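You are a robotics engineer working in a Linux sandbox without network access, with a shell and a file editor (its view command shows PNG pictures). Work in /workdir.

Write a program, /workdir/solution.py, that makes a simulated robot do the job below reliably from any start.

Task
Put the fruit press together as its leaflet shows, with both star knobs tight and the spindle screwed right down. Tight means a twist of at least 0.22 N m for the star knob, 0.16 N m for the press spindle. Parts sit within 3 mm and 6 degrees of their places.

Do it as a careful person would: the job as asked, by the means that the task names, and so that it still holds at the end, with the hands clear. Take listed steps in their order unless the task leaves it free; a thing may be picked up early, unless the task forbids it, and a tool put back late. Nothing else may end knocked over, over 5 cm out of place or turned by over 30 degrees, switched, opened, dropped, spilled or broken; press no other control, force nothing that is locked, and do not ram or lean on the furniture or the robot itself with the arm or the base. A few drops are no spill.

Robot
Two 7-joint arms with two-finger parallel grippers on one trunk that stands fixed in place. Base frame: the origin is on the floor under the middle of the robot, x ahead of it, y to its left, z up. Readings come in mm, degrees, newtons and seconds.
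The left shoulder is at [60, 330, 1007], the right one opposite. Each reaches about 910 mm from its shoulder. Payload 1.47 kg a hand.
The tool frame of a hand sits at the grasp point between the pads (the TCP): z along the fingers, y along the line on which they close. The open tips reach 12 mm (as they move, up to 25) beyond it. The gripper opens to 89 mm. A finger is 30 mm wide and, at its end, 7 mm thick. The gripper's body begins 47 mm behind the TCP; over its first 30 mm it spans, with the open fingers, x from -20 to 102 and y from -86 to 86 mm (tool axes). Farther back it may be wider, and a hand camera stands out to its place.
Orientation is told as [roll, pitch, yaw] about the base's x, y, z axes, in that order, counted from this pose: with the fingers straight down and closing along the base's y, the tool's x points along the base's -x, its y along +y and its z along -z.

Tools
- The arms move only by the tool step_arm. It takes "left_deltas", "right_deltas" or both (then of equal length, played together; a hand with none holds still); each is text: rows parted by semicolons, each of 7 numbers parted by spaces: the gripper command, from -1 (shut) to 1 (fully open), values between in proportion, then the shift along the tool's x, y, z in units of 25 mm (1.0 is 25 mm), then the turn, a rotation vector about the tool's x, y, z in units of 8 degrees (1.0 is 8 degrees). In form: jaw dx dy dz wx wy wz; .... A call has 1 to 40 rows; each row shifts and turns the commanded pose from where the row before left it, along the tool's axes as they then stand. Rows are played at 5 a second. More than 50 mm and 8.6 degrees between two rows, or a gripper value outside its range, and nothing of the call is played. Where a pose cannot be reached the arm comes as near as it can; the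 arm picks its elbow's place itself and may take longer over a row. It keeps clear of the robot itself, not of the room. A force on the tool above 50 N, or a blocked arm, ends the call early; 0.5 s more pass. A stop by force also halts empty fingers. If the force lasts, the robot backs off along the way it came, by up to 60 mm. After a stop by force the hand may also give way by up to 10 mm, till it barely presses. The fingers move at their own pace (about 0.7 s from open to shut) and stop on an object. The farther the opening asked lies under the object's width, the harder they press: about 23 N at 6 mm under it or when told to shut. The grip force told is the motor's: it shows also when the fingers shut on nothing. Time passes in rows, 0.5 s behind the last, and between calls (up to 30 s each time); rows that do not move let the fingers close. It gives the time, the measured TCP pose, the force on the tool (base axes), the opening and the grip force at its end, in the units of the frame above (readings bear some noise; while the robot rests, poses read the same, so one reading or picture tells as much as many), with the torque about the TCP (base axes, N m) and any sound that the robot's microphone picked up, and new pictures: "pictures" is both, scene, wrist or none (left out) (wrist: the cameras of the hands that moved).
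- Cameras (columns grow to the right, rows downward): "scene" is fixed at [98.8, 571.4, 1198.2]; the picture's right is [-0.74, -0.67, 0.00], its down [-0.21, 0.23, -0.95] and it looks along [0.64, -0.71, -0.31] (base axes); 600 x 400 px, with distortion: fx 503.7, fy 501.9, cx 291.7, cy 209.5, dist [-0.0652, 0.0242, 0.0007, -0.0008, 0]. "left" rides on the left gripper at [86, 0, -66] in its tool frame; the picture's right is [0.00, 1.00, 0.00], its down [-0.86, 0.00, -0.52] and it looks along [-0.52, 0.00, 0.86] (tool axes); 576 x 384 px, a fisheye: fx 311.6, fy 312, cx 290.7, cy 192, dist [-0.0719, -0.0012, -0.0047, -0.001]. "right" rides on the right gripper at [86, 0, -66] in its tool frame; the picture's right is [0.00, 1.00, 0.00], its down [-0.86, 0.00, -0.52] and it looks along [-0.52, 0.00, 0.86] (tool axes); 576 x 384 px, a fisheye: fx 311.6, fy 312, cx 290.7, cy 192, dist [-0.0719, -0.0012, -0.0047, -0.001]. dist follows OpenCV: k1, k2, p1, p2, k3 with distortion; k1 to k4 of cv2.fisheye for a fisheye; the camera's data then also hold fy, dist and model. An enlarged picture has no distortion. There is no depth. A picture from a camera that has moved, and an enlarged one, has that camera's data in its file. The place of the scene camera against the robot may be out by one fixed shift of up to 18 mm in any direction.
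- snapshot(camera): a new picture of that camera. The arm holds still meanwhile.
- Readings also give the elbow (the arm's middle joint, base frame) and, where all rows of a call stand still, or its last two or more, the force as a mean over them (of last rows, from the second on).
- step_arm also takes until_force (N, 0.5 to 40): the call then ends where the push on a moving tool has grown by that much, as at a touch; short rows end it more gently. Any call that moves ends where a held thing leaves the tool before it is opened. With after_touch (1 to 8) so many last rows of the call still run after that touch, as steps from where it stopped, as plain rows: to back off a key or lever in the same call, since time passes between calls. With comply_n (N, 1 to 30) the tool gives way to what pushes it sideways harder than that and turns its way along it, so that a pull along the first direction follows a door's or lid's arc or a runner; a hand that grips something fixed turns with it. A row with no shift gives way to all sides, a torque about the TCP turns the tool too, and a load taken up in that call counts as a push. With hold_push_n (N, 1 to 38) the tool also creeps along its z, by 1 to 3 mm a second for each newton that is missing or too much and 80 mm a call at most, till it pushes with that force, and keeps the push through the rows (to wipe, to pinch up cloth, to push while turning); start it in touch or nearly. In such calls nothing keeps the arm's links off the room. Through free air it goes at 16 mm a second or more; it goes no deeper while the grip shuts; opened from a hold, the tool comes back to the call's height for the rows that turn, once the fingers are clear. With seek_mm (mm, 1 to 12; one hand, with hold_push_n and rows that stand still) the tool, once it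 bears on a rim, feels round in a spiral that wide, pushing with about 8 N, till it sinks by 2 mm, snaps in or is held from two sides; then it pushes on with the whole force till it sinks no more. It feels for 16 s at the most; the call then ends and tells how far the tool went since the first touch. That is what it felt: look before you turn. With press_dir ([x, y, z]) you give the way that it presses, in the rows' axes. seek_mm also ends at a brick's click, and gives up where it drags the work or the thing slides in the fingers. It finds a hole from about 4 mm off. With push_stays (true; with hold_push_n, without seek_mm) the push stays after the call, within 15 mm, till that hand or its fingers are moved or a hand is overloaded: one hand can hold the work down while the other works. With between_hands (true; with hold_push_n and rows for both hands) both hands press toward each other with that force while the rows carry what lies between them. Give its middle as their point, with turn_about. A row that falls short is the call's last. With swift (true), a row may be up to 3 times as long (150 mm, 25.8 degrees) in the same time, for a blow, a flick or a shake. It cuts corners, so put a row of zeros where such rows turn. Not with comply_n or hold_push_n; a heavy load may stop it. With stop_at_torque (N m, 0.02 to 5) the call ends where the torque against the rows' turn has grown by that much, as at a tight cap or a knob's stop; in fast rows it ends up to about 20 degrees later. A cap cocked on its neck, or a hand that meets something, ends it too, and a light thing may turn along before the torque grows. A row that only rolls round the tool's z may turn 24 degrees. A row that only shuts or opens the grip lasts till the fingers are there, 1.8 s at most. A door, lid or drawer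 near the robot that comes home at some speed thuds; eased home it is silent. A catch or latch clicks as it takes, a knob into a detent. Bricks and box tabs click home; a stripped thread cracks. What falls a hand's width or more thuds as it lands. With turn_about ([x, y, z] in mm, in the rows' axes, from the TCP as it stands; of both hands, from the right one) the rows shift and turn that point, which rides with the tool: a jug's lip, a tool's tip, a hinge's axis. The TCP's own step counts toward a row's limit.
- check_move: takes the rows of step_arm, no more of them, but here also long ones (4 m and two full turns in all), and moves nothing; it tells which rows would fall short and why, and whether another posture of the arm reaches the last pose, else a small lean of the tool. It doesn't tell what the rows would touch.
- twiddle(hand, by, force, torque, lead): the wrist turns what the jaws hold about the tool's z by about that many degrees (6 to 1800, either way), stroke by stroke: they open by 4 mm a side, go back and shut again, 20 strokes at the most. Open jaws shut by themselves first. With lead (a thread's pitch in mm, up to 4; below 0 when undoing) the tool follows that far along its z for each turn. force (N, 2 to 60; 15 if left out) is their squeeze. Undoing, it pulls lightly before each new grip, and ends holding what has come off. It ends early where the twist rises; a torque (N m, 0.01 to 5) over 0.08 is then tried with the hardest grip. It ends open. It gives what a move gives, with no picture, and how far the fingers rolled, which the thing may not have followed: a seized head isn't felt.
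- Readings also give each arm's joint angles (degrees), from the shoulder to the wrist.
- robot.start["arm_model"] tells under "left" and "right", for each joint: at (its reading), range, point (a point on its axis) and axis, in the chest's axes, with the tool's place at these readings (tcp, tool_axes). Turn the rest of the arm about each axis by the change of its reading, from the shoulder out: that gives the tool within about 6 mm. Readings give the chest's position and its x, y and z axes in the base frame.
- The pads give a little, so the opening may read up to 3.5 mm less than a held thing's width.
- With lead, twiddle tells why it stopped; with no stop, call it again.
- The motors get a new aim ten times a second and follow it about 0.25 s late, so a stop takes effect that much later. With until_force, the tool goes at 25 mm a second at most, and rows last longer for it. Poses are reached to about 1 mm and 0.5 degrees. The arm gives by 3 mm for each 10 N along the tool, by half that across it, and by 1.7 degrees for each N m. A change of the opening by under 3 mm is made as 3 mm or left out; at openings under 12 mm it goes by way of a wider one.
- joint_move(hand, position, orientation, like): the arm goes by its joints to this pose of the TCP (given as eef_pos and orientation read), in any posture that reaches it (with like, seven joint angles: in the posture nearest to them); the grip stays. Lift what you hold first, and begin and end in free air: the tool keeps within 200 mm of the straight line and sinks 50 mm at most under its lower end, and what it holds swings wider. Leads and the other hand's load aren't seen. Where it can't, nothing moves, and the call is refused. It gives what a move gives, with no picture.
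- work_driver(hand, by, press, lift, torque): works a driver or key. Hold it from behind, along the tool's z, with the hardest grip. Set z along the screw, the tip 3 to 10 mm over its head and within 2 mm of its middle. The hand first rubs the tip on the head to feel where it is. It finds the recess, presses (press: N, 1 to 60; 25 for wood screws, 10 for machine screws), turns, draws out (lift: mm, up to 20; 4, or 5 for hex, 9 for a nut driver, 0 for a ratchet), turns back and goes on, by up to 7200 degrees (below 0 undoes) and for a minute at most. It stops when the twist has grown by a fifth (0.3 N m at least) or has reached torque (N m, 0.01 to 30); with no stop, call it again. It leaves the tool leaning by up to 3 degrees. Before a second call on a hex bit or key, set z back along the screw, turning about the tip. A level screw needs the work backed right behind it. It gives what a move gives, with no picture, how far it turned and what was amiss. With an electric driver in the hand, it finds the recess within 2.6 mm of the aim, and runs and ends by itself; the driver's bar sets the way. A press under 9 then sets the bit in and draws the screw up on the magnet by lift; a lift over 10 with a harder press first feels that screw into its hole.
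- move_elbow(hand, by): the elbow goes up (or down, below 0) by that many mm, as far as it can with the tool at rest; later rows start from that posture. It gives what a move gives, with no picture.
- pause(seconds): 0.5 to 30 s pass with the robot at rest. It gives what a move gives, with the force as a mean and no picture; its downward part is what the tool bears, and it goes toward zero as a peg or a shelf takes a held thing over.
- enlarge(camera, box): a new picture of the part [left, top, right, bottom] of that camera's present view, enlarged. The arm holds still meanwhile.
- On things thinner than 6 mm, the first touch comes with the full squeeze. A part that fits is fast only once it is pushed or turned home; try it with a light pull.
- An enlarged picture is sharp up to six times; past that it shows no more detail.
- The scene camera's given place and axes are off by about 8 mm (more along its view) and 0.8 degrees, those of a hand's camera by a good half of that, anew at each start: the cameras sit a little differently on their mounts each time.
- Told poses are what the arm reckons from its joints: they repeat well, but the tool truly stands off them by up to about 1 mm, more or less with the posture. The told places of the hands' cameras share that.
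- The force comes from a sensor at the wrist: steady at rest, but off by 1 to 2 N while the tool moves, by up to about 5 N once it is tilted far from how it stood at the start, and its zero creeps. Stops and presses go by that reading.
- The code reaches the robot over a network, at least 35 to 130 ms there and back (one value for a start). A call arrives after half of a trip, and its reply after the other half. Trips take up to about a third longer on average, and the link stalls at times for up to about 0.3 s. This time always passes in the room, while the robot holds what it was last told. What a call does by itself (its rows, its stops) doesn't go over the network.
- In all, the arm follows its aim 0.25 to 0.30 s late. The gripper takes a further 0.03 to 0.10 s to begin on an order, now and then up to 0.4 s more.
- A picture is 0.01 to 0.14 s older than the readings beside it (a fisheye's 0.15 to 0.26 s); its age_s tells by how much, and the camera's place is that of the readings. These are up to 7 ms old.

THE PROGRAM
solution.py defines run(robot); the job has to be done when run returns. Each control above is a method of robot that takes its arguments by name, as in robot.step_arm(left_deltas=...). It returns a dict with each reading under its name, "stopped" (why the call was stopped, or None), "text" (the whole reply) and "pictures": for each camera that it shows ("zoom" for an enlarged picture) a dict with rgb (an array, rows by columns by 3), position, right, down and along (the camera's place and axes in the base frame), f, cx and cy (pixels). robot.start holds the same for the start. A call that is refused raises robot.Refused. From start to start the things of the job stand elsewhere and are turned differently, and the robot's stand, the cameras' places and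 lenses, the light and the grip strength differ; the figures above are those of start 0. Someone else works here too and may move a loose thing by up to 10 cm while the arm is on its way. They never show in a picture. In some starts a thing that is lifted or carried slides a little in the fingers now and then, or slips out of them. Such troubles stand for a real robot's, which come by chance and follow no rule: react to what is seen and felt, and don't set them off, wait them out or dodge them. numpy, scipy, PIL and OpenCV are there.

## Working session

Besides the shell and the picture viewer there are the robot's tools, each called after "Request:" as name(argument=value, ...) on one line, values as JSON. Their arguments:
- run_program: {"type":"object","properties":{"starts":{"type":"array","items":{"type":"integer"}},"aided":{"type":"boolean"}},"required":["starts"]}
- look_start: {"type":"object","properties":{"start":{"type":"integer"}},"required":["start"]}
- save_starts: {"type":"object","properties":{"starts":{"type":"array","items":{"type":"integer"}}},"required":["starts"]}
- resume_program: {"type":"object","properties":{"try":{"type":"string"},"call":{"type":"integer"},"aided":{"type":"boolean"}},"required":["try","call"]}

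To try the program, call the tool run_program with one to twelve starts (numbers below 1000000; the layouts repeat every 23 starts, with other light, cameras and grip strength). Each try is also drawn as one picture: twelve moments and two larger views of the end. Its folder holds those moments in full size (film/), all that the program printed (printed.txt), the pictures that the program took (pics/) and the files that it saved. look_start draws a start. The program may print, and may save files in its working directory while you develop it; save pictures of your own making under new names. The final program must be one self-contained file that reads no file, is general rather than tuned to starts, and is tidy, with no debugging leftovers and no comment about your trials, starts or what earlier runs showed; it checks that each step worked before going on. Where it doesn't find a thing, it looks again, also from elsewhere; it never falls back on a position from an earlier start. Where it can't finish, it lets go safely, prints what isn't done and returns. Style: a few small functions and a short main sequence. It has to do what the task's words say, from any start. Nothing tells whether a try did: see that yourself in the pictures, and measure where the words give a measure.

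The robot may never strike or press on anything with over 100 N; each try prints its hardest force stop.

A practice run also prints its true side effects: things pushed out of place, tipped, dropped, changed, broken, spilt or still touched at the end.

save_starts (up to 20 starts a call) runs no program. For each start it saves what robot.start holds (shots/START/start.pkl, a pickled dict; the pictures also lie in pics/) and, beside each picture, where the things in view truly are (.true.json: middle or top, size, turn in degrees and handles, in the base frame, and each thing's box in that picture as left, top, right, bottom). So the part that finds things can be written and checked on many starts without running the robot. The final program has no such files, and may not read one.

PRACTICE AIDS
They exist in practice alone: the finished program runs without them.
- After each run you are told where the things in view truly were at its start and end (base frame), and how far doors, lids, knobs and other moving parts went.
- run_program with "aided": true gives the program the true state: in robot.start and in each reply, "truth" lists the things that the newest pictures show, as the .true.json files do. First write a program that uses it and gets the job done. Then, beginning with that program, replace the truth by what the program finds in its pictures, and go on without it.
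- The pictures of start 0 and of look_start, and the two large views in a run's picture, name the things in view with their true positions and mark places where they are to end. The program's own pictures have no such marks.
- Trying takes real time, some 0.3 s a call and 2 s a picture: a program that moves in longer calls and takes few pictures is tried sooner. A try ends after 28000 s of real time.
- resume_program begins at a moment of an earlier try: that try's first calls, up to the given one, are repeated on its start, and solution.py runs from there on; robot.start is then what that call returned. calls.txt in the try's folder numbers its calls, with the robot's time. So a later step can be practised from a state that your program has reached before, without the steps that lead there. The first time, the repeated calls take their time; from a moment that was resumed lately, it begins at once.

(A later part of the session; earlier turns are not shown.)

Request:
run_program(starts=[2,5,14,15,7,8,9,10,16,11,12,13], aided=true)

```text
start 2: the program ran to its end; ended at 1350 s after 634 calls; force stops 0; side effects: none; picture: runs/018_start2/film.png
truly, at the start (base frame, mm): basket stave middle [634.0, 300.0, 796.0], turned -90.0 degrees; basket stave middle [634.0, 262.0, 796.0], turned -90.0 degrees; basket stave middle [634.0, 224.0, 796.0], turned -90.0 degrees; basket stave middle [634.0, 186.0, 796.0], turned -90.0 degrees; basket stave middle [634.0, 148.0, 796.0], turned -90.0 degrees; basket stave middle [634.0, 110.0, 796.0], turned -90.0 degrees; basket stave middle [706.0, 300.0, 796.0], turned -90.0 degrees; basket stave middle [706.0, 262.0, 796.0], turned -90.0 degrees; basket stave middle [706.0, 224.0, 796.0], turned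 -90.0 degrees; basket stave middle [706.0, 186.0, 796.0], turned -90.0 degrees; basket stave middle [706.0, 148.0, 796.0], turned -90.0 degrees; basket stave middle [706.0, 110.0, 796.0], turned -90.0 degrees; basket hoop middle [786.0, -358.0, 749.0], turned 160.0 degrees; pressing plate middle [884.0, 251.0, 782.0], turned -135.0 degrees; press crossbeam middle [545.0, -54.0, 754.0], turned -98.0 degrees; spacer sleeve middle [523.0, 122.0, 770.0], turned 20.0 degrees
truly, at the end (base frame, mm): basket stave middle [695.0, -49.0, 817.0], turned 30.0 degrees; basket stave middle [777.0, -70.0, 817.0], turned -60.0 degrees; basket stave middle [724.0, -161.0, 817.0], turned 180.0 degrees; basket stave middle [777.0, -130.0, 817.0], turned -120.0 degrees; basket stave middle [755.0, -152.0, 817.0], turned -150.0 degrees; basket stave middle [922.0, -175.0, 745.0], turned 29.0 degrees; basket stave middle [695.0, -153.0, 817.0], turned -30.0 degrees; basket stave middle [674.0, -131.0, 817.0], turned -60.0 degrees; basket stave middle [725.0, -41.0, 817.0], turned 0.0 degrees; basket stave middle [706.0, 135.0, 758.0], turned -4.0 degrees; basket stave middle [755.0, -48.0, 817.0], turned -30.0 degrees; basket stave middle [785.0, -100.0, 817.0], turned -91.0 degrees; basket hoop middle [727.0, -101.0, 862.0], turned -166.0 degrees; pressing plate middle [726.0, -101.0, 828.0], turned -159.0 degrees; press crossbeam middle [725.0, -100.0, 914.0], turned -90.0 degrees; spacer sleeve middle [726.0, 18.0, 870.0], turned -29.0 degrees
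Trying again, as the stave slipped out of the fingers
Trying again, as the stave slipped out of the fingers
STEP FAILED staves a stave could not be brought to its place

start 5: the program ran to its end; ended at 1634 s after 723 calls; force stops 0; side effects: none; picture: runs/018_start5/film.png
truly, at the start (base frame, mm): basket stave middle [634.0, 200.0, 796.0], turned -90.0 degrees; basket stave middle [634.0, 162.0, 796.0], turned -90.0 degrees; basket stave middle [634.0, 124.0, 796.0], turned -90.0 degrees; basket stave middle [634.0, 86.0, 796.0], turned -90.0 degrees; basket stave middle [634.0, 48.0, 796.0], turned -90.0 degrees; basket stave middle [634.0, 10.0, 796.0], turned -90.0 degrees; basket stave middle [706.0, 200.0, 796.0], turned -90.0 degrees; basket stave middle [706.0, 162.0, 796.0], turned -90.0 degrees; basket stave middle [706.0, 124.0, 796.0], turned -90.0 degrees; basket stave middle [706.0, 86.0, 796.0], turned -90.0 degrees; basket stave middle [706.0, 48.0, 796.0], turned -90.0 degrees; basket stave middle [706.0, 10.0, 796.0], turned -90.0 degrees; basket hoop middle [814.0, -456.0, 749.0], turned 159.0 degrees; pressing plate middle [559.0, 158.0, 782.0], turned 1.0 degrees; press crossbeam middle [562.0, -266.0, 754.0], turned -90.0 degrees; spacer sleeve middle [769.0, -1.0, 770.0], turned 56.0 degrees
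truly, at the end (base frame, mm): basket stave middle [673.0, -229.0, 817.0], turned 120.0 degrees; basket stave middle [695.0, -252.0, 817.0], turned 150.0 degrees; basket stave middle [777.0, -230.0, 817.0], turned -120.0 degrees; basket stave middle [781.0, -91.0, 778.0], turned 2.0 degrees; basket stave middle [725.0, -260.0, 817.0], turned -179.0 degrees; basket stave middle [756.0, -252.0, 817.0], turned -149.0 degrees; basket stave middle [665.0, -200.0, 817.0], turned -89.0 degrees; basket stave middle [673.0, -170.0, 817.0], turned -120.0 degrees; basket stave middle [695.0, -148.0, 817.0], turned -149.0 degrees; basket stave middle [726.0, -140.0, 817.0], turned -179.0 degrees; basket stave middle [777.0, -170.0, 817.0], turned -59.0 degrees; basket stave middle [785.0, -199.0, 817.0], turned -89.0 degrees; basket hoop middle [725.0, -200.0, 862.0], turned 168.0 degrees; pressing plate middle [724.0, -200.0, 828.0], turned -14.0 degrees; press crossbeam middle [726.0, -199.0, 914.0], turned -90.0 degrees; spacer sleeve middle [725.0, -317.0, 870.0], turned 31.0 degrees
Trying again, as the stave slipped out of the fingers
Trying again, as the hoop slipped out of the fingers
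Trying again, as the star knob is not where it was
The posture stays as it is: it found no way there; nothing moved
Trying again, as the right arm fell short
The posture stays as it is: it found no way there; nothing moved
Trying again, as the right arm fell short
The posture stays as it is: it found no way there; nothing moved
Trying again, as the right arm fell short
The posture stays as it is: it found no way there; nothing moved
Trying again, as the right arm fell short
The posture stays as it is: it found no way there; nothing moved
Trying again, as the right arm fell short
Trying again, as the star knob slipped out of the fingers
Trying again, as the star knob slipped out of the fingers
STEP FAILED star knobs a star knob could not be brought to its place

start 14: the program ran to its end; ended at 1135 s after 565 calls; force stops 0; side effects: none; picture: runs/018_start14/film.png
truly, at the start (base frame, mm): basket stave middle [634.0, 400.0, 796.0], turned -90.0 degrees; basket stave middle [634.0, 362.0, 796.0], turned -90.0 degrees; basket stave middle [634.0, 324.0, 796.0], turned -90.0 degrees; basket stave middle [634.0, 286.0, 796.0], turned -90.0 degrees; basket stave middle [634.0, 248.0, 796.0], turned -90.0 degrees; basket stave middle [634.0, 210.0, 796.0], turned -90.0 degrees; basket stave middle [706.0, 400.0, 796.0], turned -90.0 degrees; basket stave middle [706.0, 362.0, 796.0], turned -90.0 degrees; basket stave middle [706.0, 324.0, 796.0], turned -90.0 degrees; basket stave middle [706.0, 286.0, 796.0], turned -90.0 degrees; basket stave middle [706.0, 248.0, 796.0], turned -90.0 degrees; basket stave middle [706.0, 210.0, 796.0], turned -90.0 degrees; basket hoop middle [783.0, -310.0, 749.0], turned 3.0 degrees; pressing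 plate middle [902.0, 218.0, 782.0], turned 111.0 degrees; press crossbeam middle [545.0, 27.0, 754.0], turned -92.0 degrees; spacer sleeve middle [611.0, 64.0, 770.0], turned -69.0 degrees
truly, at the end (base frame, mm): basket stave middle [673.0, -30.0, 817.0], turned 120.0 degrees; basket stave middle [777.0, 30.0, 817.0], turned 120.0 degrees; basket stave middle [695.0, -52.0, 817.0], turned 150.0 degrees; basket stave middle [725.0, -60.0, 817.0], turned -180.0 degrees; basket stave middle [756.0, 52.0, 817.0], turned -30.0 degrees; basket stave middle [785.0, 0.0, 817.0], turned -90.0 degrees; basket stave middle [667.0, -1.0, 817.0], turned 90.0 degrees; basket stave middle [673.0, 29.0, 817.0], turned -119.0 degrees; basket stave middle [695.0, 51.0, 817.0], turned -150.0 degrees; basket stave middle [725.0, 59.0, 817.0], turned -179.0 degrees; basket stave middle [777.0, -30.0, 817.0], turned -120.0 degrees; basket stave middle [755.0, -52.0, 817.0], turned -150.0 degrees; basket hoop middle [726.0, 0.0, 862.0], turned 17.0 degrees; pressing plate middle [727.0, 0.0, 828.0], turned 135.0 degrees; press crossbeam middle [725.0, 0.0, 914.0], turned -90.0 degrees; spacer sleeve middle [725.0, 118.0, 870.0], turned -135.0 degrees

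start 15: the program ran to its end; ended at 2061 s after 998 calls; force stops 0; side effects: none; picture: runs/018_start15/film.png
truly, at the start (base frame, mm): basket stave middle [634.0, 400.0, 796.0], turned -90.0 degrees; basket stave middle [634.0, 362.0, 796.0], turned -90.0 degrees; basket stave middle [634.0, 324.0, 796.0], turned -90.0 degrees; basket stave middle [634.0, 286.0, 796.0], turned -90.0 degrees; basket stave middle [634.0, 248.0, 796.0], turned -90.0 degrees; basket stave middle [634.0, 210.0, 796.0], turned -90.0 degrees; basket stave middle [706.0, 400.0, 796.0], turned -90.0 degrees; basket stave middle [706.0, 362.0, 796.0], turned -90.0 degrees; basket stave middle [706.0, 324.0, 796.0], turned -90.0 degrees; basket stave middle [706.0, 286.0, 796.0], turned -90.0 degrees; basket stave middle [706.0, 248.0, 796.0], turned -90.0 degrees; basket stave middle [706.0, 210.0, 796.0], turned -90.0 degrees; basket hoop middle [799.0, -316.0, 749.0], turned -13.0 degrees; pressing plate middle [806.0, 422.0, 782.0], turned -70.0 degrees; press crossbeam middle [550.0, 0.0, 754.0], turned -90.0 degrees; spacer sleeve middle [507.0, -107.0, 770.0], turned -92.0 degrees
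truly, at the end (base frame, mm): basket stave middle [674.0, -30.0, 817.0], turned 120.0 degrees; basket stave middle [777.0, 30.0, 817.0], turned 120.0 degrees; basket stave middle [695.0, -52.0, 817.0], turned 150.0 degrees; basket stave middle [725.0, -60.0, 817.0], turned -180.0 degrees; basket stave middle [755.0, 52.0, 817.0], turned -30.0 degrees; basket stave middle [786.0, -1.0, 817.0], turned -90.0 degrees; basket stave middle [665.0, -1.0, 817.0], turned 90.0 degrees; basket stave middle [673.0, 29.0, 817.0], turned -120.0 degrees; basket stave middle [696.0, 52.0, 817.0], turned -151.0 degrees; basket stave middle [725.0, 60.0, 817.0], turned -180.0 degrees; basket stave middle [777.0, -30.0, 817.0], turned -120.0 degrees; basket stave middle [756.0, -52.0, 817.0], turned -150.0 degrees; basket hoop middle [726.0, 0.0, 862.0], turned 0.0 degrees; pressing plate middle [726.0, -1.0, 828.0], turned -100.0 degrees; press crossbeam middle [725.0, -1.0, 908.0], turned -90.0 degrees; spacer sleeve middle [725.0, -118.0, 870.0], turned -148.0 degrees
Trying again, as the crossbeam was missed
Trying again, as the spindle is not where it was
Trying again, as the spindle is not where it was
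Trying again, as the spindle is not where it was
Trying again, as the spindle is not where it was
STEP FAILED spindle the spindle does not come right down and tight

start 7: the program ran to its end; ended at 992 s after 420 calls; force stops 0; side effects: none; picture: runs/018_start7/film.png
truly, at the start (base frame, mm): basket stave middle [634.0, 250.0, 796.0], turned -90.0 degrees; basket stave middle [634.0, 212.0, 796.0], turned -90.0 degrees; basket stave middle [634.0, 174.0, 796.0], turned -90.0 degrees; basket stave middle [634.0, 136.0, 796.0], turned -90.0 degrees; basket stave middle [634.0, 98.0, 796.0], turned -90.0 degrees; basket stave middle [634.0, 60.0, 796.0], turned -90.0 degrees; basket stave middle [706.0, 250.0, 796.0], turned -90.0 degrees; basket stave middle [706.0, 212.0, 796.0], turned -90.0 degrees; basket stave middle [706.0, 174.0, 796.0], turned -90.0 degrees; basket stave middle [706.0, 136.0, 796.0], turned -90.0 degrees; basket stave middle [706.0, 98.0, 796.0], turned -90.0 degrees; basket stave middle [706.0, 60.0, 796.0], turned -90.0 degrees; basket hoop middle [798.0, -435.0, 749.0], turned 159.0 degrees; pressing plate middle [907.0, 159.0, 782.0], turned -75.0 degrees; press crossbeam middle [540.0, -145.0, 754.0], turned 99.0 degrees; spacer sleeve middle [552.0, 87.0, 770.0], turned -52.0 degrees
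truly, at the end (base frame, mm): basket stave middle [634.0, 250.0, 796.0], turned -90.0 degrees; basket stave middle [725.0, -210.0, 817.0], turned -179.0 degrees; basket stave middle [777.0, -180.0, 817.0], turned -120.0 degrees; basket stave middle [742.0, -138.0, 789.0], turned -90.0 degrees; basket stave middle [755.0, -202.0, 817.0], turned -150.0 degrees; basket stave middle [788.0, -150.0, 817.0], turned 90.0 degrees; basket stave middle [706.0, 250.0, 796.0], turned -90.0 degrees; basket stave middle [706.0, 212.0, 796.0], turned -90.0 degrees; basket stave middle [706.0, 174.0, 796.0], turned -90.0 degrees; basket stave middle [706.0, 136.0, 796.0], turned -90.0 degrees; basket stave middle [706.0, 98.0, 796.0], turned -90.0 degrees; basket stave middle [757.0, -96.0, 817.0], turned -30.0 degrees; basket hoop middle [798.0, -435.0, 749.0], turned 159.0 degrees; pressing plate middle [907.0, 159.0, 782.0], turned -75.0 degrees; press crossbeam middle [540.0, -145.0, 754.0], turned 99.0 degrees; spacer sleeve middle [539.0, 116.0, 750.0], turned 28.0 degrees
Trying again, as the stave slipped out of the fingers
Trying again, as the stave had to be drawn into the open
Trying again, as the stave slipped out of the fingers
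Trying again, as the stave does not go in
Trying again, as the stave slipped out of the fingers
Trying again, as the stave had to be drawn into the open
Trying again, as the stave had to be drawn into the open
Trying again, as the stave had to be drawn into the open
FAIL RuntimeError('time')

start 8: the program ran to its end; ended at 1403 s after 588 calls; force stops 0; side effects: none; picture: runs/018_start8/film.png
truly, at the start (base frame, mm): basket stave middle [634.0, 350.0, 796.0], turned -90.0 degrees; basket stave middle [634.0, 312.0, 796.0], turned -90.0 degrees; basket stave middle [634.0, 274.0, 796.0], turned -90.0 degrees; basket stave middle [634.0, 236.0, 796.0], turned -90.0 degrees; basket stave middle [634.0, 198.0, 796.0], turned -90.0 degrees; basket stave middle [634.0, 160.0, 796.0], turned -90.0 degrees; basket stave middle [706.0, 350.0, 796.0], turned -90.0 degrees; basket stave middle [706.0, 312.0, 796.0], turned -90.0 degrees; basket stave middle [706.0, 274.0, 796.0], turned -90.0 degrees; basket stave middle [706.0, 236.0, 796.0], turned -90.0 degrees; basket stave middle [706.0, 198.0, 796.0], turned -90.0 degrees; basket stave middle [706.0, 160.0, 796.0], turned -90.0 degrees; basket hoop middle [782.0, -359.0, 749.0], turned 4.0 degrees; pressing plate middle [837.0, 311.0, 782.0], turned -149.0 degrees; press crossbeam middle [565.0, -26.0, 754.0], turned -93.0 degrees; spacer sleeve middle [506.0, -88.0, 770.0], turned 67.0 degrees
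truly, at the end (base frame, mm): basket stave middle [634.0, 350.0, 796.0], turned -90.0 degrees; basket stave middle [634.0, 312.0, 796.0], turned -90.0 degrees; basket stave middle [635.0, 274.0, 796.0], turned -90.0 degrees; basket stave middle [668.0, 190.0, 751.0], turned 0.0 degrees; basket stave middle [777.0, -80.0, 817.0], turned -120.0 degrees; basket stave middle [785.0, -50.0, 817.0], turned -90.0 degrees; basket stave middle [755.0, -102.0, 817.0], turned -150.0 degrees; basket stave middle [724.0, -111.0, 817.0], turned 1.0 degrees; basket stave middle [695.0, -102.0, 817.0], turned -30.0 degrees; basket stave middle [673.0, -80.0, 817.0], turned -60.0 degrees; basket stave middle [777.0, -20.0, 817.0], turned -60.0 degrees; basket stave middle [755.0, 2.0, 817.0], turned -31.0 degrees; basket hoop middle [782.0, -359.0, 749.0], turned 4.0 degrees; pressing plate middle [837.0, 311.0, 782.0], turned -149.0 degrees; press crossbeam middle [565.0, -26.0, 754.0], turned -93.0 degrees; spacer sleeve middle [506.0, -88.0, 770.0], turned 67.0 degrees
Trying again, as the stave slipped out of the fingers
Trying again, as the stave had to be drawn into the open
Trying again, as the stave slipped out of the fingers
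Trying again, as the stave was missed
Trying again, as the stave had to be drawn into the open
Trying again, as the stave had to be drawn into the open
Trying again, as the stave had to be drawn into the open
Trying again, as the stave had to be drawn into the open
Trying again, as the stave had to be drawn into the open
Trying again, as the stave had to be drawn into the open
Trying again, as the stave slipped out of the fingers
FAIL RuntimeError('time')

start 9: the program ran to its end; ended at 352 s after 170 calls; force stops 0; side effects: none; picture: runs/018_start9/film.png
truly, at the start (base frame, mm): basket stave middle [634.0, 350.0, 796.0], turned -90.0 degrees; basket stave middle [634.0, 312.0, 796.0], turned -90.0 degrees; basket stave middle [634.0, 274.0, 796.0], turned -90.0 degrees; basket stave middle [634.0, 236.0, 796.0], turned -90.0 degrees; basket stave middle [634.0, 198.0, 796.0], turned -90.0 degrees; basket stave middle [634.0, 160.0, 796.0], turned -90.0 degrees; basket stave middle [706.0, 350.0, 796.0], turned -90.0 degrees; basket stave middle [706.0, 312.0, 796.0], turned -90.0 degrees; basket stave middle [706.0, 274.0, 796.0], turned -90.0 degrees; basket stave middle [706.0, 236.0, 796.0], turned -90.0 degrees; basket stave middle [706.0, 198.0, 796.0], turned -90.0 degrees; basket stave middle [706.0, 160.0, 796.0], turned -90.0 degrees; basket hoop middle [785.0, -322.0, 749.0], turned 180.0 degrees; pressing plate middle [905.0, 213.0, 782.0], turned 15.0 degrees; press crossbeam middle [569.0, -104.0, 754.0], turned 99.0 degrees; spacer sleeve middle [537.0, 412.0, 770.0], turned 108.0 degrees
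truly, at the end (base frame, mm): basket stave middle [785.0, -51.0, 817.0], turned 90.0 degrees; basket stave middle [635.0, 391.0, 756.0], turned 89.0 degrees; basket stave middle [635.0, 327.0, 777.0], turned -90.0 degrees; basket stave middle [634.0, 275.0, 779.0], turned -90.0 degrees; basket stave middle [632.0, 226.0, 780.0], turned -90.0 degrees; basket stave middle [661.0, 157.0, 757.0], turned -3.0 degrees; basket stave middle [706.0, 350.0, 796.0], turned -90.0 degrees; basket stave middle [755.0, -103.0, 817.0], turned -150.0 degrees; basket stave middle [706.0, 274.0, 796.0], turned -90.0 degrees; basket stave middle [706.0, 236.0, 796.0], turned -90.0 degrees; basket stave middle [706.0, 198.0, 796.0], turned -90.0 degrees; basket stave middle [755.0, 1.0, 817.0], turned -31.0 degrees; basket hoop middle [785.0, -322.0, 749.0], turned 180.0 degrees; pressing plate middle [905.0, 213.0, 782.0], turned 15.0 degrees; press crossbeam middle [569.0, -104.0, 754.0], turned 99.0 degrees; spacer sleeve middle [537.0, 412.0, 770.0], turned 108.0 degrees
Trying again, as the stave slipped out of the fingers
The posture stays as it is: it found no way there; nothing moved
Trying again, as the left arm fell short
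Trying again, as the stave was missed
Trying again, as no clear way for the right arm
Trying again, as no clear way for the right arm
Trying again, as no clear way for the right arm
Trying again, as no clear way for the right arm
Trying again, as no clear way for the right arm
Trying again, as no clear way for the right arm
Trying again, as no clear way for the right arm
Trying again, as no clear way for the right arm
Trying again, as no clear way for the right arm
Trying again, as no clear way for the right arm
Trying again, as no clear way for the right arm
Trying again, as no clear way for the right arm
Trying again, as no clear way for the right arm
Trying again, as no clear way for the right arm
Trying again, as no clear way for the right arm
STEP FAILED staves a stave could not be brought to its place
Trying again, as no clear way for the right arm
Trying again, as no clear way for the right arm
Trying again, as no clear way for the right arm
Trying again, as no clear way for the right arm
Trying again, as no clear way for the right arm
Trying again, as no clear way for the right arm
Trying again, as no clear way for the right arm
Trying again, as no clear way for the right arm
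Trying again, as no clear way for the right arm
Trying again, as no clear way for the right arm
Trying again, as no clear way for the right arm
Trying again, as no clear way for the right arm
Trying again, as no clear way for the right arm
Trying again, as no clear way for the right arm
Trying again, as no clear way for the right arm
Trying again, as no clear way for the right arm
STEP FAILED hoop a hoop could not be brought to its place
The hand is not clear: no clear way for the right arm.

start 10: the program ran to its end; ended at 1228 s after 564 calls; force stops 0; side effects: none; picture: runs/018_start10/film.png
truly, at the start (base frame, mm): basket stave middle [634.0, 400.0, 796.0], turned -90.0 degrees; basket stave middle [634.0, 362.0, 796.0], turned -90.0 degrees; basket stave middle [634.0, 324.0, 796.0], turned -90.0 degrees; basket stave middle [634.0, 286.0, 796.0], turned -90.0 degrees; basket stave middle [634.0, 248.0, 796.0], turned -90.0 degrees; basket stave middle [634.0, 210.0, 796.0], turned -90.0 degrees; basket stave middle [706.0, 400.0, 796.0], turned -90.0 degrees; basket stave middle [706.0, 362.0, 796.0], turned -90.0 degrees; basket stave middle [706.0, 324.0, 796.0], turned -90.0 degrees; basket stave middle [706.0, 286.0, 796.0], turned -90.0 degrees; basket stave middle [706.0, 248.0, 796.0], turned -90.0 degrees; basket stave middle [706.0, 210.0, 796.0], turned -90.0 degrees; basket hoop middle [909.0, -349.0, 749.0], turned 62.0 degrees; pressing plate middle [882.0, 362.0, 782.0], turned -61.0 degrees; press crossbeam middle [556.0, -21.0, 754.0], turned 89.0 degrees; spacer sleeve middle [557.0, 311.0, 770.0], turned -84.0 degrees
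truly, at the end (base frame, mm): basket stave middle [673.0, -30.0, 817.0], turned -61.0 degrees; basket stave middle [777.0, 29.0, 817.0], turned 120.0 degrees; basket stave middle [695.0, -52.0, 817.0], turned -29.0 degrees; basket stave middle [725.0, -60.0, 817.0], turned 179.0 degrees; basket stave middle [755.0, 52.0, 817.0], turned 150.0 degrees; basket stave middle [785.0, 0.0, 817.0], turned -90.0 degrees; basket stave middle [673.0, 30.0, 817.0], turned -120.0 degrees; basket stave middle [695.0, 52.0, 817.0], turned 30.0 degrees; basket stave middle [726.0, 59.0, 817.0], turned -180.0 degrees; basket stave middle [716.0, 280.0, 798.0], turned -91.0 degrees; basket stave middle [777.0, -30.0, 817.0], turned -122.0 degrees; basket stave middle [755.0, -53.0, 817.0], turned -150.0 degrees; basket hoop middle [909.0, -349.0, 749.0], turned 62.0 degrees; pressing plate middle [882.0, 362.0, 782.0], turned -61.0 degrees; press crossbeam middle [556.0, -21.0, 754.0], turned 89.0 degrees; spacer sleeve middle [557.0, 311.0, 770.0], turned -84.0 degrees
Trying again, as the stave slipped out of the fingers
Trying again, as the stave slipped out of the fingers
Trying again, as the stave slipped out of the fingers
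Trying again, as the stave is not where it was
Trying again, as the stave is not where it was
Trying again, as the stave slipped out of the fingers
Trying again, as the stave was missed
FAIL RuntimeError('time')

start 16: the program ran to its end; ended at 842 s after 428 calls; force stops 0; side effects: none; picture: runs/018_start16/film.png
truly, at the start (base frame, mm): basket stave middle [634.0, 400.0, 796.0], turned -90.0 degrees; basket stave middle [634.0, 362.0, 796.0], turned -90.0 degrees; basket stave middle [634.0, 324.0, 796.0], turned -90.0 degrees; basket stave middle [634.0, 286.0, 796.0], turned -90.0 degrees; basket stave middle [634.0, 248.0, 796.0], turned -90.0 degrees; basket stave middle [634.0, 210.0, 796.0], turned -90.0 degrees; basket stave middle [706.0, 400.0, 796.0], turned -90.0 degrees; basket stave middle [706.0, 362.0, 796.0], turned -90.0 degrees; basket stave middle [706.0, 324.0, 796.0], turned -90.0 degrees; basket stave middle [706.0, 286.0, 796.0], turned -90.0 degrees; basket stave middle [706.0, 248.0, 796.0], turned -90.0 degrees; basket stave middle [706.0, 210.0, 796.0], turned -90.0 degrees; basket hoop middle [796.0, -400.0, 749.0], turned -93.0 degrees; pressing plate middle [869.0, 248.0, 782.0], turned 120.0 degrees; press crossbeam middle [555.0, -55.0, 754.0], turned -74.0 degrees; spacer sleeve middle [531.0, 342.0, 770.0], turned -131.0 degrees
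truly, at the end (base frame, mm): basket stave middle [673.0, -31.0, 817.0], turned 120.0 degrees; basket stave middle [777.0, 30.0, 817.0], turned 120.0 degrees; basket stave middle [695.0, -52.0, 817.0], turned 150.0 degrees; basket stave middle [725.0, -61.0, 817.0], turned 180.0 degrees; basket stave middle [755.0, 52.0, 817.0], turned -30.0 degrees; basket stave middle [785.0, 0.0, 817.0], turned -90.0 degrees; basket stave middle [665.0, 0.0, 817.0], turned 90.0 degrees; basket stave middle [673.0, 29.0, 817.0], turned -120.0 degrees; basket stave middle [695.0, 52.0, 817.0], turned -150.0 degrees; basket stave middle [725.0, 60.0, 817.0], turned -1.0 degrees; basket stave middle [777.0, -31.0, 817.0], turned 60.0 degrees; basket stave middle [755.0, -52.0, 817.0], turned -151.0 degrees; basket hoop middle [726.0, 0.0, 862.0], turned 15.0 degrees; pressing plate middle [869.0, 248.0, 782.0], turned 120.0 degrees; press crossbeam middle [555.0, -55.0, 754.0], turned -74.0 degrees; spacer sleeve middle [531.0, 342.0, 770.0], turned -131.0 degrees
Trying again, as the stave slipped out of the fingers
Trying again, as the stave slipped out of the fingers
Trying again, as the stave slipped out of the fingers
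Trying again, as the hoop slipped out of the fingers

start 11: the program ran to its end; ended at 2358 s after 954 calls; force stops 0; side effects: none; picture: runs/018_start11/film.png
truly, at the start (base frame, mm): basket stave middle [634.0, 300.0, 796.0], turned -90.0 degrees; basket stave middle [634.0, 262.0, 796.0], turned -90.0 degrees; basket stave middle [634.0, 224.0, 796.0], turned -90.0 degrees; basket stave middle [634.0, 186.0, 796.0], turned -90.0 degrees; basket stave middle [634.0, 148.0, 796.0], turned -90.0 degrees; basket stave middle [634.0, 110.0, 796.0], turned -90.0 degrees; basket stave middle [706.0, 300.0, 796.0], turned -90.0 degrees; basket stave middle [706.0, 262.0, 796.0], turned -90.0 degrees; basket stave middle [706.0, 224.0, 796.0], turned -90.0 degrees; basket stave middle [706.0, 186.0, 796.0], turned -90.0 degrees; basket stave middle [706.0, 148.0, 796.0], turned -90.0 degrees; basket stave middle [706.0, 110.0, 796.0], turned -90.0 degrees; basket hoop middle [798.0, -391.0, 749.0], turned -105.0 degrees; pressing plate middle [829.0, 247.0, 782.0], turned 62.0 degrees; press crossbeam middle [564.0, -104.0, 754.0], turned -89.0 degrees; spacer sleeve middle [614.0, -46.0, 770.0], turned -92.0 degrees
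truly, at the end (base frame, mm): basket stave middle [634.0, 300.0, 796.0], turned -90.0 degrees; basket stave middle [634.0, 262.0, 796.0], turned -90.0 degrees; basket stave middle [634.0, 224.0, 796.0], turned -90.0 degrees; basket stave middle [634.0, 186.0, 796.0], turned -90.0 degrees; basket stave middle [634.0, 148.0, 796.0], turned -90.0 degrees; basket stave middle [634.0, 110.0, 796.0], turned -90.0 degrees; basket stave middle [706.0, 300.0, 796.0], turned -90.0 degrees; basket stave middle [706.0, 262.0, 796.0], turned -90.0 degrees; basket stave middle [706.0, 224.0, 796.0], turned -90.0 degrees; basket stave middle [706.0, 186.0, 796.0], turned -90.0 degrees; basket stave middle [706.0, 148.0, 796.0], turned -90.0 degrees; basket stave middle [706.0, 110.0, 796.0], turned -90.0 degrees; basket hoop middle [798.0, -391.0, 749.0], turned -105.0 degrees; pressing plate middle [770.0, -99.0, 828.0], turned 95.0 degrees; press crossbeam middle [703.0, -106.0, 803.0], turned -90.0 degrees; spacer sleeve middle [659.0, -94.0, 802.0], turned -119.0 degrees
Trying again, as the pressing plate slipped out of the fingers
Trying again, as the sleeve slipped out of the fingers
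STEP FAILED sleeves a sleeve could not be found
Trying again, as the crossbeam slipped out of the fingers
STEP FAILED crossbeam a crossbeam could not be brought to its place
Trying again, as the star knob slipped out of the fingers
Trying again, as the star knob had to be drawn into the open
Trying again, as the star knob slipped out of the fingers
Trying again, as the star knob had to be drawn into the open
Trying again, as the star knob had to be drawn into the open
Trying again, as the star knob had to be drawn into the open
Trying again, as the star knob had to be drawn into the open
Trying again, as the star knob had to be drawn into the open
Trying again, as the star knob had to be drawn into the open
Trying again, as the star knob had to be drawn into the open
FAIL IndexError('list index out of range')

start 12: the program ran to its end; ended at 1488 s after 626 calls; force stops 0; side effects: press knob on the floor; picture: runs/018_start12/film.png
truly, at the start (base frame, mm): basket stave middle [634.0, 300.0, 796.0], turned -90.0 degrees; basket stave middle [634.0, 262.0, 796.0], turned -90.0 degrees; basket stave middle [634.0, 224.0, 796.0], turned -90.0 degrees; basket stave middle [634.0, 186.0, 796.0], turned -90.0 degrees; basket stave middle [634.0, 148.0, 796.0], turned -90.0 degrees; basket stave middle [634.0, 110.0, 796.0], turned -90.0 degrees; basket stave middle [706.0, 300.0, 796.0], turned -90.0 degrees; basket stave middle [706.0, 262.0, 796.0], turned -90.0 degrees; basket stave middle [706.0, 224.0, 796.0], turned -90.0 degrees; basket stave middle [706.0, 186.0, 796.0], turned -90.0 degrees; basket stave middle [706.0, 148.0, 796.0], turned -90.0 degrees; basket stave middle [706.0, 110.0, 796.0], turned -90.0 degrees; basket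 hoop middle [799.0, -380.0, 749.0], turned -42.0 degrees; pressing plate middle [847.0, 254.0, 782.0], turned 100.0 degrees; press crossbeam middle [535.0, -19.0, 754.0], turned -96.0 degrees; spacer sleeve middle [577.0, 315.0, 770.0], turned 165.0 degrees
truly, at the end (base frame, mm): basket stave middle [634.0, 300.0, 796.0], turned -90.0 degrees; basket stave middle [634.0, 262.0, 796.0], turned -90.0 degrees; basket stave middle [642.0, 223.0, 796.0], turned -90.0 degrees; basket stave middle [634.0, 186.0, 796.0], turned -90.0 degrees; basket stave middle [634.0, 148.0, 796.0], turned -90.0 degrees; basket stave middle [634.0, 110.0, 796.0], turned -90.0 degrees; basket stave middle [706.0, 300.0, 796.0], turned -90.0 degrees; basket stave middle [706.0, 262.0, 796.0], turned -90.0 degrees; basket stave middle [706.0, 224.0, 796.0], turned -90.0 degrees; basket stave middle [706.0, 186.0, 796.0], turned -90.0 degrees; basket stave middle [706.0, 148.0, 796.0], turned -90.0 degrees; basket stave middle [706.0, 110.0, 796.0], turned -90.0 degrees; basket hoop middle [799.0, -380.0, 749.0], turned -42.0 degrees; pressing plate middle [725.0, -101.0, 828.0], turned 55.0 degrees; press crossbeam middle [725.0, -100.0, 907.0], turned -90.0 degrees; spacer sleeve middle [574.0, 278.0, 750.0], turned 174.0 degrees
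Trying again, as the pressing plate slipped out of the fingers
Trying again, as the sleeve slipped out of the fingers
Trying again, as the sleeve slipped out of the fingers
The posture stays as it is: it found no way there; nothing moved
Trying again, as the left arm fell short
Trying again, as the sleeve slipped out of the fingers
Trying again, as the right arm was stopped: stopped in row 11 (right hand): the arm was blocked; the commanded pose is now the measured one
STEP FAILED sleeves a sleeve could not be found
Trying again, as the crossbeam slipped out of the fingers
Trying again, as the star knob slipped out of the fingers
FAIL RuntimeError('time')

start 13: the program ran to its end; ended at 1222 s after 520 calls; force stops 0; side effects: none; picture: runs/018_start13/film.png
truly, at the start (base frame, mm): basket stave middle [634.0, 350.0, 796.0], turned -90.0 degrees; basket stave middle [634.0, 312.0, 796.0], turned -90.0 degrees; basket stave middle [634.0, 274.0, 796.0], turned -90.0 degrees; basket stave middle [634.0, 236.0, 796.0], turned -90.0 degrees; basket stave middle [634.0, 198.0, 796.0], turned -90.0 degrees; basket stave middle [634.0, 160.0, 796.0], turned -90.0 degrees; basket stave middle [706.0, 350.0, 796.0], turned -90.0 degrees; basket stave middle [706.0, 312.0, 796.0], turned -90.0 degrees; basket stave middle [706.0, 274.0, 796.0], turned -90.0 degrees; basket stave middle [706.0, 236.0, 796.0], turned -90.0 degrees; basket stave middle [706.0, 198.0, 796.0], turned -90.0 degrees; basket stave middle [706.0, 160.0, 796.0], turned -90.0 degrees; basket hoop middle [801.0, -376.0, 749.0], turned -8.0 degrees; pressing plate middle [897.0, 260.0, 782.0], turned -172.0 degrees; press crossbeam middle [559.0, 25.0, 754.0],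 turned -82.0 degrees; spacer sleeve middle [769.0, 377.0, 770.0], turned 151.0 degrees
truly, at the end (base frame, mm): basket stave middle [634.0, 350.0, 796.0], turned -90.0 degrees; basket stave middle [642.0, 319.0, 797.0], turned -89.0 degrees; basket stave middle [642.0, 274.0, 796.0], turned -90.0 degrees; basket stave middle [634.0, 236.0, 796.0], turned -90.0 degrees; basket stave middle [634.0, 198.0, 796.0], turned -90.0 degrees; basket stave middle [634.0, 160.0, 796.0], turned -90.0 degrees; basket stave middle [706.0, 350.0, 796.0], turned -90.0 degrees; basket stave middle [706.0, 312.0, 796.0], turned -90.0 degrees; basket stave middle [706.0, 274.0, 796.0], turned -90.0 degrees; basket stave middle [706.0, 236.0, 796.0], turned -90.0 degrees; basket stave middle [706.0, 198.0, 796.0], turned -90.0 degrees; basket stave middle [706.0, 160.0, 796.0], turned -90.0 degrees; basket hoop middle [801.0, -376.0, 749.0], turned -8.0 degrees; pressing plate middle [724.0, -50.0, 828.0], turned -142.0 degrees; press crossbeam middle [726.0, -50.0, 907.0], turned -90.0 degrees; spacer sleeve middle [725.0, -168.0, 870.0], turned 108.0 degrees
Trying again, as the pressing plate slipped out of the fingers
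Trying again, as the pressing plate was missed
Trying again, as the sleeve slipped out of the fingers
Trying again, as the sleeve slipped out of the fingers
STEP FAILED sleeves a sleeve could not be brought to its place
Trying again, as the crossbeam slipped out of the fingers
Trying again, as the star knob slipped out of the fingers
FAIL RuntimeError('time')
```

```bash
cd /workdir; ev(){ echo "== $1"; grep -E "SAY|FORCED|SEARCH|GUESS|EXAMINED|FOUND|DRAG|NO PLAN|FAILED|REFUSED|END" runs/$1/log.txt | cut -c1-200; }; ev 018_start2; ev 018_start15; ev 018_start5
```

```text
== 018_start2
[61] SAY Trying again, as the stave slipped out of the fingers
[62] SEARCH stave
[80] GUESS 0 stave 0.82[909 -192 769] 0.82[907 -189 770] 0.82[911 -183 755]
[90] GUESS 1 stave 0.83[913 -184 759] 0.83[914 -182 757] 0.83[913 -186 766]
[90] EXAMINED 0.92 [921.4 -175.7 744.9] up [0.00 1.00 0.00]
[90] FOUND truth ([922.0, -175.0, 745.0], 90, 29.0)
[90] NO PLAN for stave [921 -176 745]
[105] NO PLAN for stave [921 -176 745]
[120] NO PLAN for stave [921 -176 745]
[135] NO PLAN for stave [921 -176 745]
[150] NO PLAN for stave [921 -176 745]
[167] NO PLAN for stave [921 -176 745]
[176] SAY Trying again, as the stave slipped out of the fingers
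[177] SEARCH stave
[195] GUESS 2 stave 0.72[566 15 767] 0.71[568 30 769] 0.71[565 26 760]
[205] GUESS 3 stave 0.74[568 25 764] 0.74[566 27 768] 0.74[568 30 760]
[205] EXAMINED 1.03 [563.6 31.5 752.2] up [0.00 1.00 0.00]
[205] FOUND truth ([699.0, 194.0, 796.0], 10, -90.0)
[205] NO PLAN for stave [921 -176 745]
[205] NO PLAN for stave [564 32 752]
[222] NO PLAN for stave [921 -176 745]
[222] NO PLAN for stave [564 32 752]
[239] NO PLAN for stave [921 -176 745]
[239] NO PLAN for stave [564 32 752]
[254] NO PLAN for stave [921 -176 745]
[254] NO PLAN for stave [564 32 752]
[269] NO PLAN for stave [921 -176 745]
[269] NO PLAN for stave [564 32 752]
[269] STEP FAILED staves a stave could not be brought to its place
[634] END real 2805 rss 400 cpu 209
== 018_start15
[291] SAY Trying again, as the crossbeam was missed
[292] SEARCH crossbeam
[312] GUESS 0 crossbeam 0.85[587 96 762] 0.84[587 73 771] 0.84[593 132 996]
[320] GUESS 1 crossbeam 0.88[587 77 756] 0.88[561 92 750] 0.86[643 45 881]
[320] EXAMINED 1.00 [573.6 85.7 748.6] up [0.00 0.00 -1.00]
[320] FOUND truth ([573.0, 86.0, 754.0], 0, -91.0)
[578] SAY Trying again, as the spindle is not where it was
[579] SEARCH spindle
[597] GUESS 2 spindle 0.62[727 31 934] 0.62[883 -72 939] 0.60[923 -105 872]
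[605] GUESS 3 spindle 0.83[731 -22 923] 0.83[725 21 919] 0.82[727 28 937]
[605] EXAMINED 0.65 [725.6 -21.6 920.1] up [-0.01 0.66 0.75]
[615] GUESS 4 spindle 0.65[922 -94 795] 0.64[921 -90 845] 0.63[914 -97 873]
[615] EXAMINED 0.44 [914.2 -94.4 871.5] up [0.04 0.70 -0.71]
[623] GUESS 5 spindle 0.69[964 -125 824] 0.69[949 -78 791] 0.69[964 -146 815]
[623] EXAMINED 0.42 [970.5 -124.8 829.2] up [0.00 1.00 0.00]
[633] GUESS 6 spindle 0.67[929 75 797] 0.66[957 47 806] 0.66[925 69 804]
[633] EXAMINED 0.27 [948.5 81.8 763.3] up [0.00 1.00 0.00]
[633] FOUND truth
[666] SAY Trying again, as the spindle is not where it was
[667] SEARCH spindle
[687] GUESS 7 spindle 0.73[723 25 931] 0.66[945 -123 852] 0.66[886 -167 938]
[695] GUESS 8 spindle 0.83[729 23 919] 0.82[730 -25 914] 0.80[725 19 911]
[695] EXAMINED 0.67 [725.5 17.8 917.5] up [-0.01 0.59 0.81]
[705] GUESS 9 spindle 0.68[988 -96 785] 0.68[945 -159 786] 0.67[959 -159 774]
[705] EXAMINED 0.39 [936.6 -155.8 770.5] up [0.00 1.00 0.00]
[713] GUESS 10 spindle 0.68[927 -144 782] 0.66[922 -126 792] 0.66[925 -132 782]
[713] EXAMINED 0.41 [926.1 -143.7 780.4] up [0.12 0.77 -0.62]
[713] FOUND truth
[746] SAY Trying again, as the spindle is not where it was
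[747] SEARCH spindle
[765] GUESS 11 spindle 0.72[725 29 934] 0.60[909 106 880] 0.60[958 -113 843]
[773] GUESS 12 spindle 0.84[728 30 944] 0.83[727 28 936] 0.79[728 25 923]
[773] EXAMINED 0.61 [724.1 -21.5 920.5] up [-0.00 0.66 0.75]
[781] GUESS 13 spindle 0.67[927 81 803] 0.63[929 74 797] 0.63[926 64 808]
[781] EXAMINED 0.29 [928.9 80.2 799.1] up [0.00 1.00 0.00]
[791] GUESS 14 spindle 0.68[951 -158 775] 0.68[987 -101 788] 0.67[978 -138 789]
[791] EXAMINED 0.44 [984.8 -108.8 791.7] up [0.00 1.00 0.00]
[799] GUESS 15 spindle 0.64[942 45 799] 0.63[936 47 808] 0.60[931 34 802]
[799] EXAMINED 0.38 [919.9 35.9 848.1] up [0.60 0.50 -0.63]
[799] FOUND truth
[830] SAY Trying again, as the spindle is not where it was
[831] SEARCH spindle
[851] GUESS 16 spindle 0.72[725 29 935] 0.69[889 -166 936] 0.68[947 -129 847]
[859] GUESS 17 spindle 0.83[729 30 944] 0.81[723 -24 930] 0.79[726 25 923]
[859] EXAMINED 0.64 [726.6 21.7 923.2] up [0.01 0.73 0.69]
[869] GUESS 18 spindle 0.67[923 -128 788] 0.67[931 -143 777] 0.66[940 -153 763]
[869] EXAMINED 0.44 [930.0 -156.1 774.3] up [0.00 1.00 0.00]
[877] GUESS 19 spindle 0.72[986 -101 790] 0.71[950 -159 805] 0.71[956 -161 768]
[877] EXAMINED 0.51 [988.0 -108.9 783.6] up [0.00 1.00 0.00]
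[885] GUESS 20 spindle 0.64[910 -145 872] 0.64[914 -124 803] 0.62[903 -137 877]
[885] EXAMINED 0.38 [917.6 -123.8 803.7] up [-0.31 0.54 -0.78]
[885] FOUND truth
[996] STEP FAILED spindle the spindle does not come right down and tight
[998] END real 3957 rss 418 cpu 256
== 018_start5
[75] SAY Trying again, as the stave slipped out of the fingers
[76] SEARCH stave
[96] GUESS 0 stave 0.75[621 117 748] 0.75[577 -365 788] 0.74[575 -353 777]
[106] GUESS 1 stave 0.74[624 72 818] 0.73[620 72 817] 0.73[626 64 808]
[106] EXAMINED 0.89 [626.4 89.4 794.6] up [-0.00 0.18 0.98]
[106] FOUND truth ([627.0, 90.0, 796.0], 10, -90.0)
[266] SAY Trying again, as the hoop slipped out of the fingers
[267] SEARCH hoop
[285] GUESS 2 hoop 0.91[809 -438 752] 0.91[805 -437 755] 0.89[806 -439 750]
[295] GUESS 3 hoop 0.90[805 -439 761] 0.90[805 -440 759] 0.90[805 -440 758]
[295] EXAMINED 0.97 [805.4 -440.2 748.3] up [0.00 0.00 1.00]
[295] FOUND truth ([805.0, -440.0, 749.0], 0, 160.0)
[471] SAY Trying again, as the star knob is not where it was
[472] SEARCH star knob
[490] GUESS 4 star knob 0.71[538 -285 757] 0.70[537 -284 758] 0.70[538 -283 758]
[502] GUESS 5 star knob 0.77[537 -283 757] 0.76[538 -283 758] 0.76[538 -283 759]
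[502] EXAMINED 0.77 [534.9 -282.5 751.9] up [0.00 0.00 1.00]
[502] FOUND truth
[512] REFUSED joint_move it found no way there; nothing moved
[512] SAY The posture stays as it is: it found no way there; nothing moved
[513] SAY Trying again, as the right arm fell short
[517] REFUSED joint_move it found no way there; nothing moved
[517] SAY The posture stays as it is: it found no way there; nothing moved
[519] SAY Trying again, as the right arm fell short
[523] REFUSED joint_move it found no way there; nothing moved
[523] SAY The posture stays as it is: it found no way there; nothing moved
[525] SAY Trying again, as the right arm fell short
[529] REFUSED joint_move it found no way there; nothing moved
[529] SAY The posture stays as it is: it found no way there; nothing moved
[531] SAY Trying again, as the right arm fell short
[535] REFUSED joint_move it found no way there; nothing moved
[535] SAY The posture stays as it is: it found no way there; nothing moved
[537] SAY Trying again, as the right arm fell short
[539] SAY Trying again, as the star knob slipped out of the fingers
[540] SEARCH star knob
[561] GUESS 6 star knob 0.74[534 -180 746] 0.74[535 -180 752] 0.74[536 -179 756]
[573] GUESS 7 star knob 0.78[535 -179 755] 0.78[538 -179 751] 0.78[535 -178 748]
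[573] EXAMINED 0.67 [534.2 -178.5 751.7] up [0.00 0.00 -1.00]
[583] GUESS 8 star knob 0.69[640 204 756] 0.68[640 202 757] 0.68[640 200 755]
[583] EXAMINED 0.52 [634.1 191.7 752.4] up [0.00 1.00 0.00]
[593] GUESS 9 star knob 0.69[641 202 755] 0.69[643 203 753] 0.69[642 202 749]
[593] EXAMINED 0.49 [632.9 200.5 752.9] up [-0.42 0.91 -0.01]
[603] GUESS 10 star knob 0.69[640 200 752] 0.68[640 193 750] 0.68[641 195 761]
[603] EXAMINED 0.39 [635.1 202.1 760.2] up [0.59 0.81 0.00]
[603] FOUND truth
[610] SAY Trying again, as the star knob slipped out of the fingers
[611] SEARCH star knob
[631] GUESS 11 star knob 0.75[549 -261 748] 0.75[551 -261 748] 0.75[551 -262 752]
[643] GUESS 12 star knob 0.79[550 -261 751] 0.79[551 -261 754] 0.79[551 -259 751]
[643] EXAMINED 0.67 [549.5 -259.1 751.1] up [0.00 0.00 -1.00]
[653] GUESS 13 star knob 0.69[641 201 757] 0.69[639 199 762] 0.68[638 200 770]
[653] EXAMINED 0.51 [634.0 186.1 748.8] up [0.00 0.00 1.00]
[665] GUESS 14 star knob 0.67[641 63 757] 0.67[642 68 755] 0.67[641 59 759]
[665] EXAMINED 0.42 [631.4 77.2 748.1] up [0.00 0.00 1.00]
[665] FOUND truth
[665] NO PLAN for star knob [550 -259 751]
[665] STEP FAILED star knobs a star knob could not be brought to its place
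[723] END real 3353 rss 417 cpu 340
```

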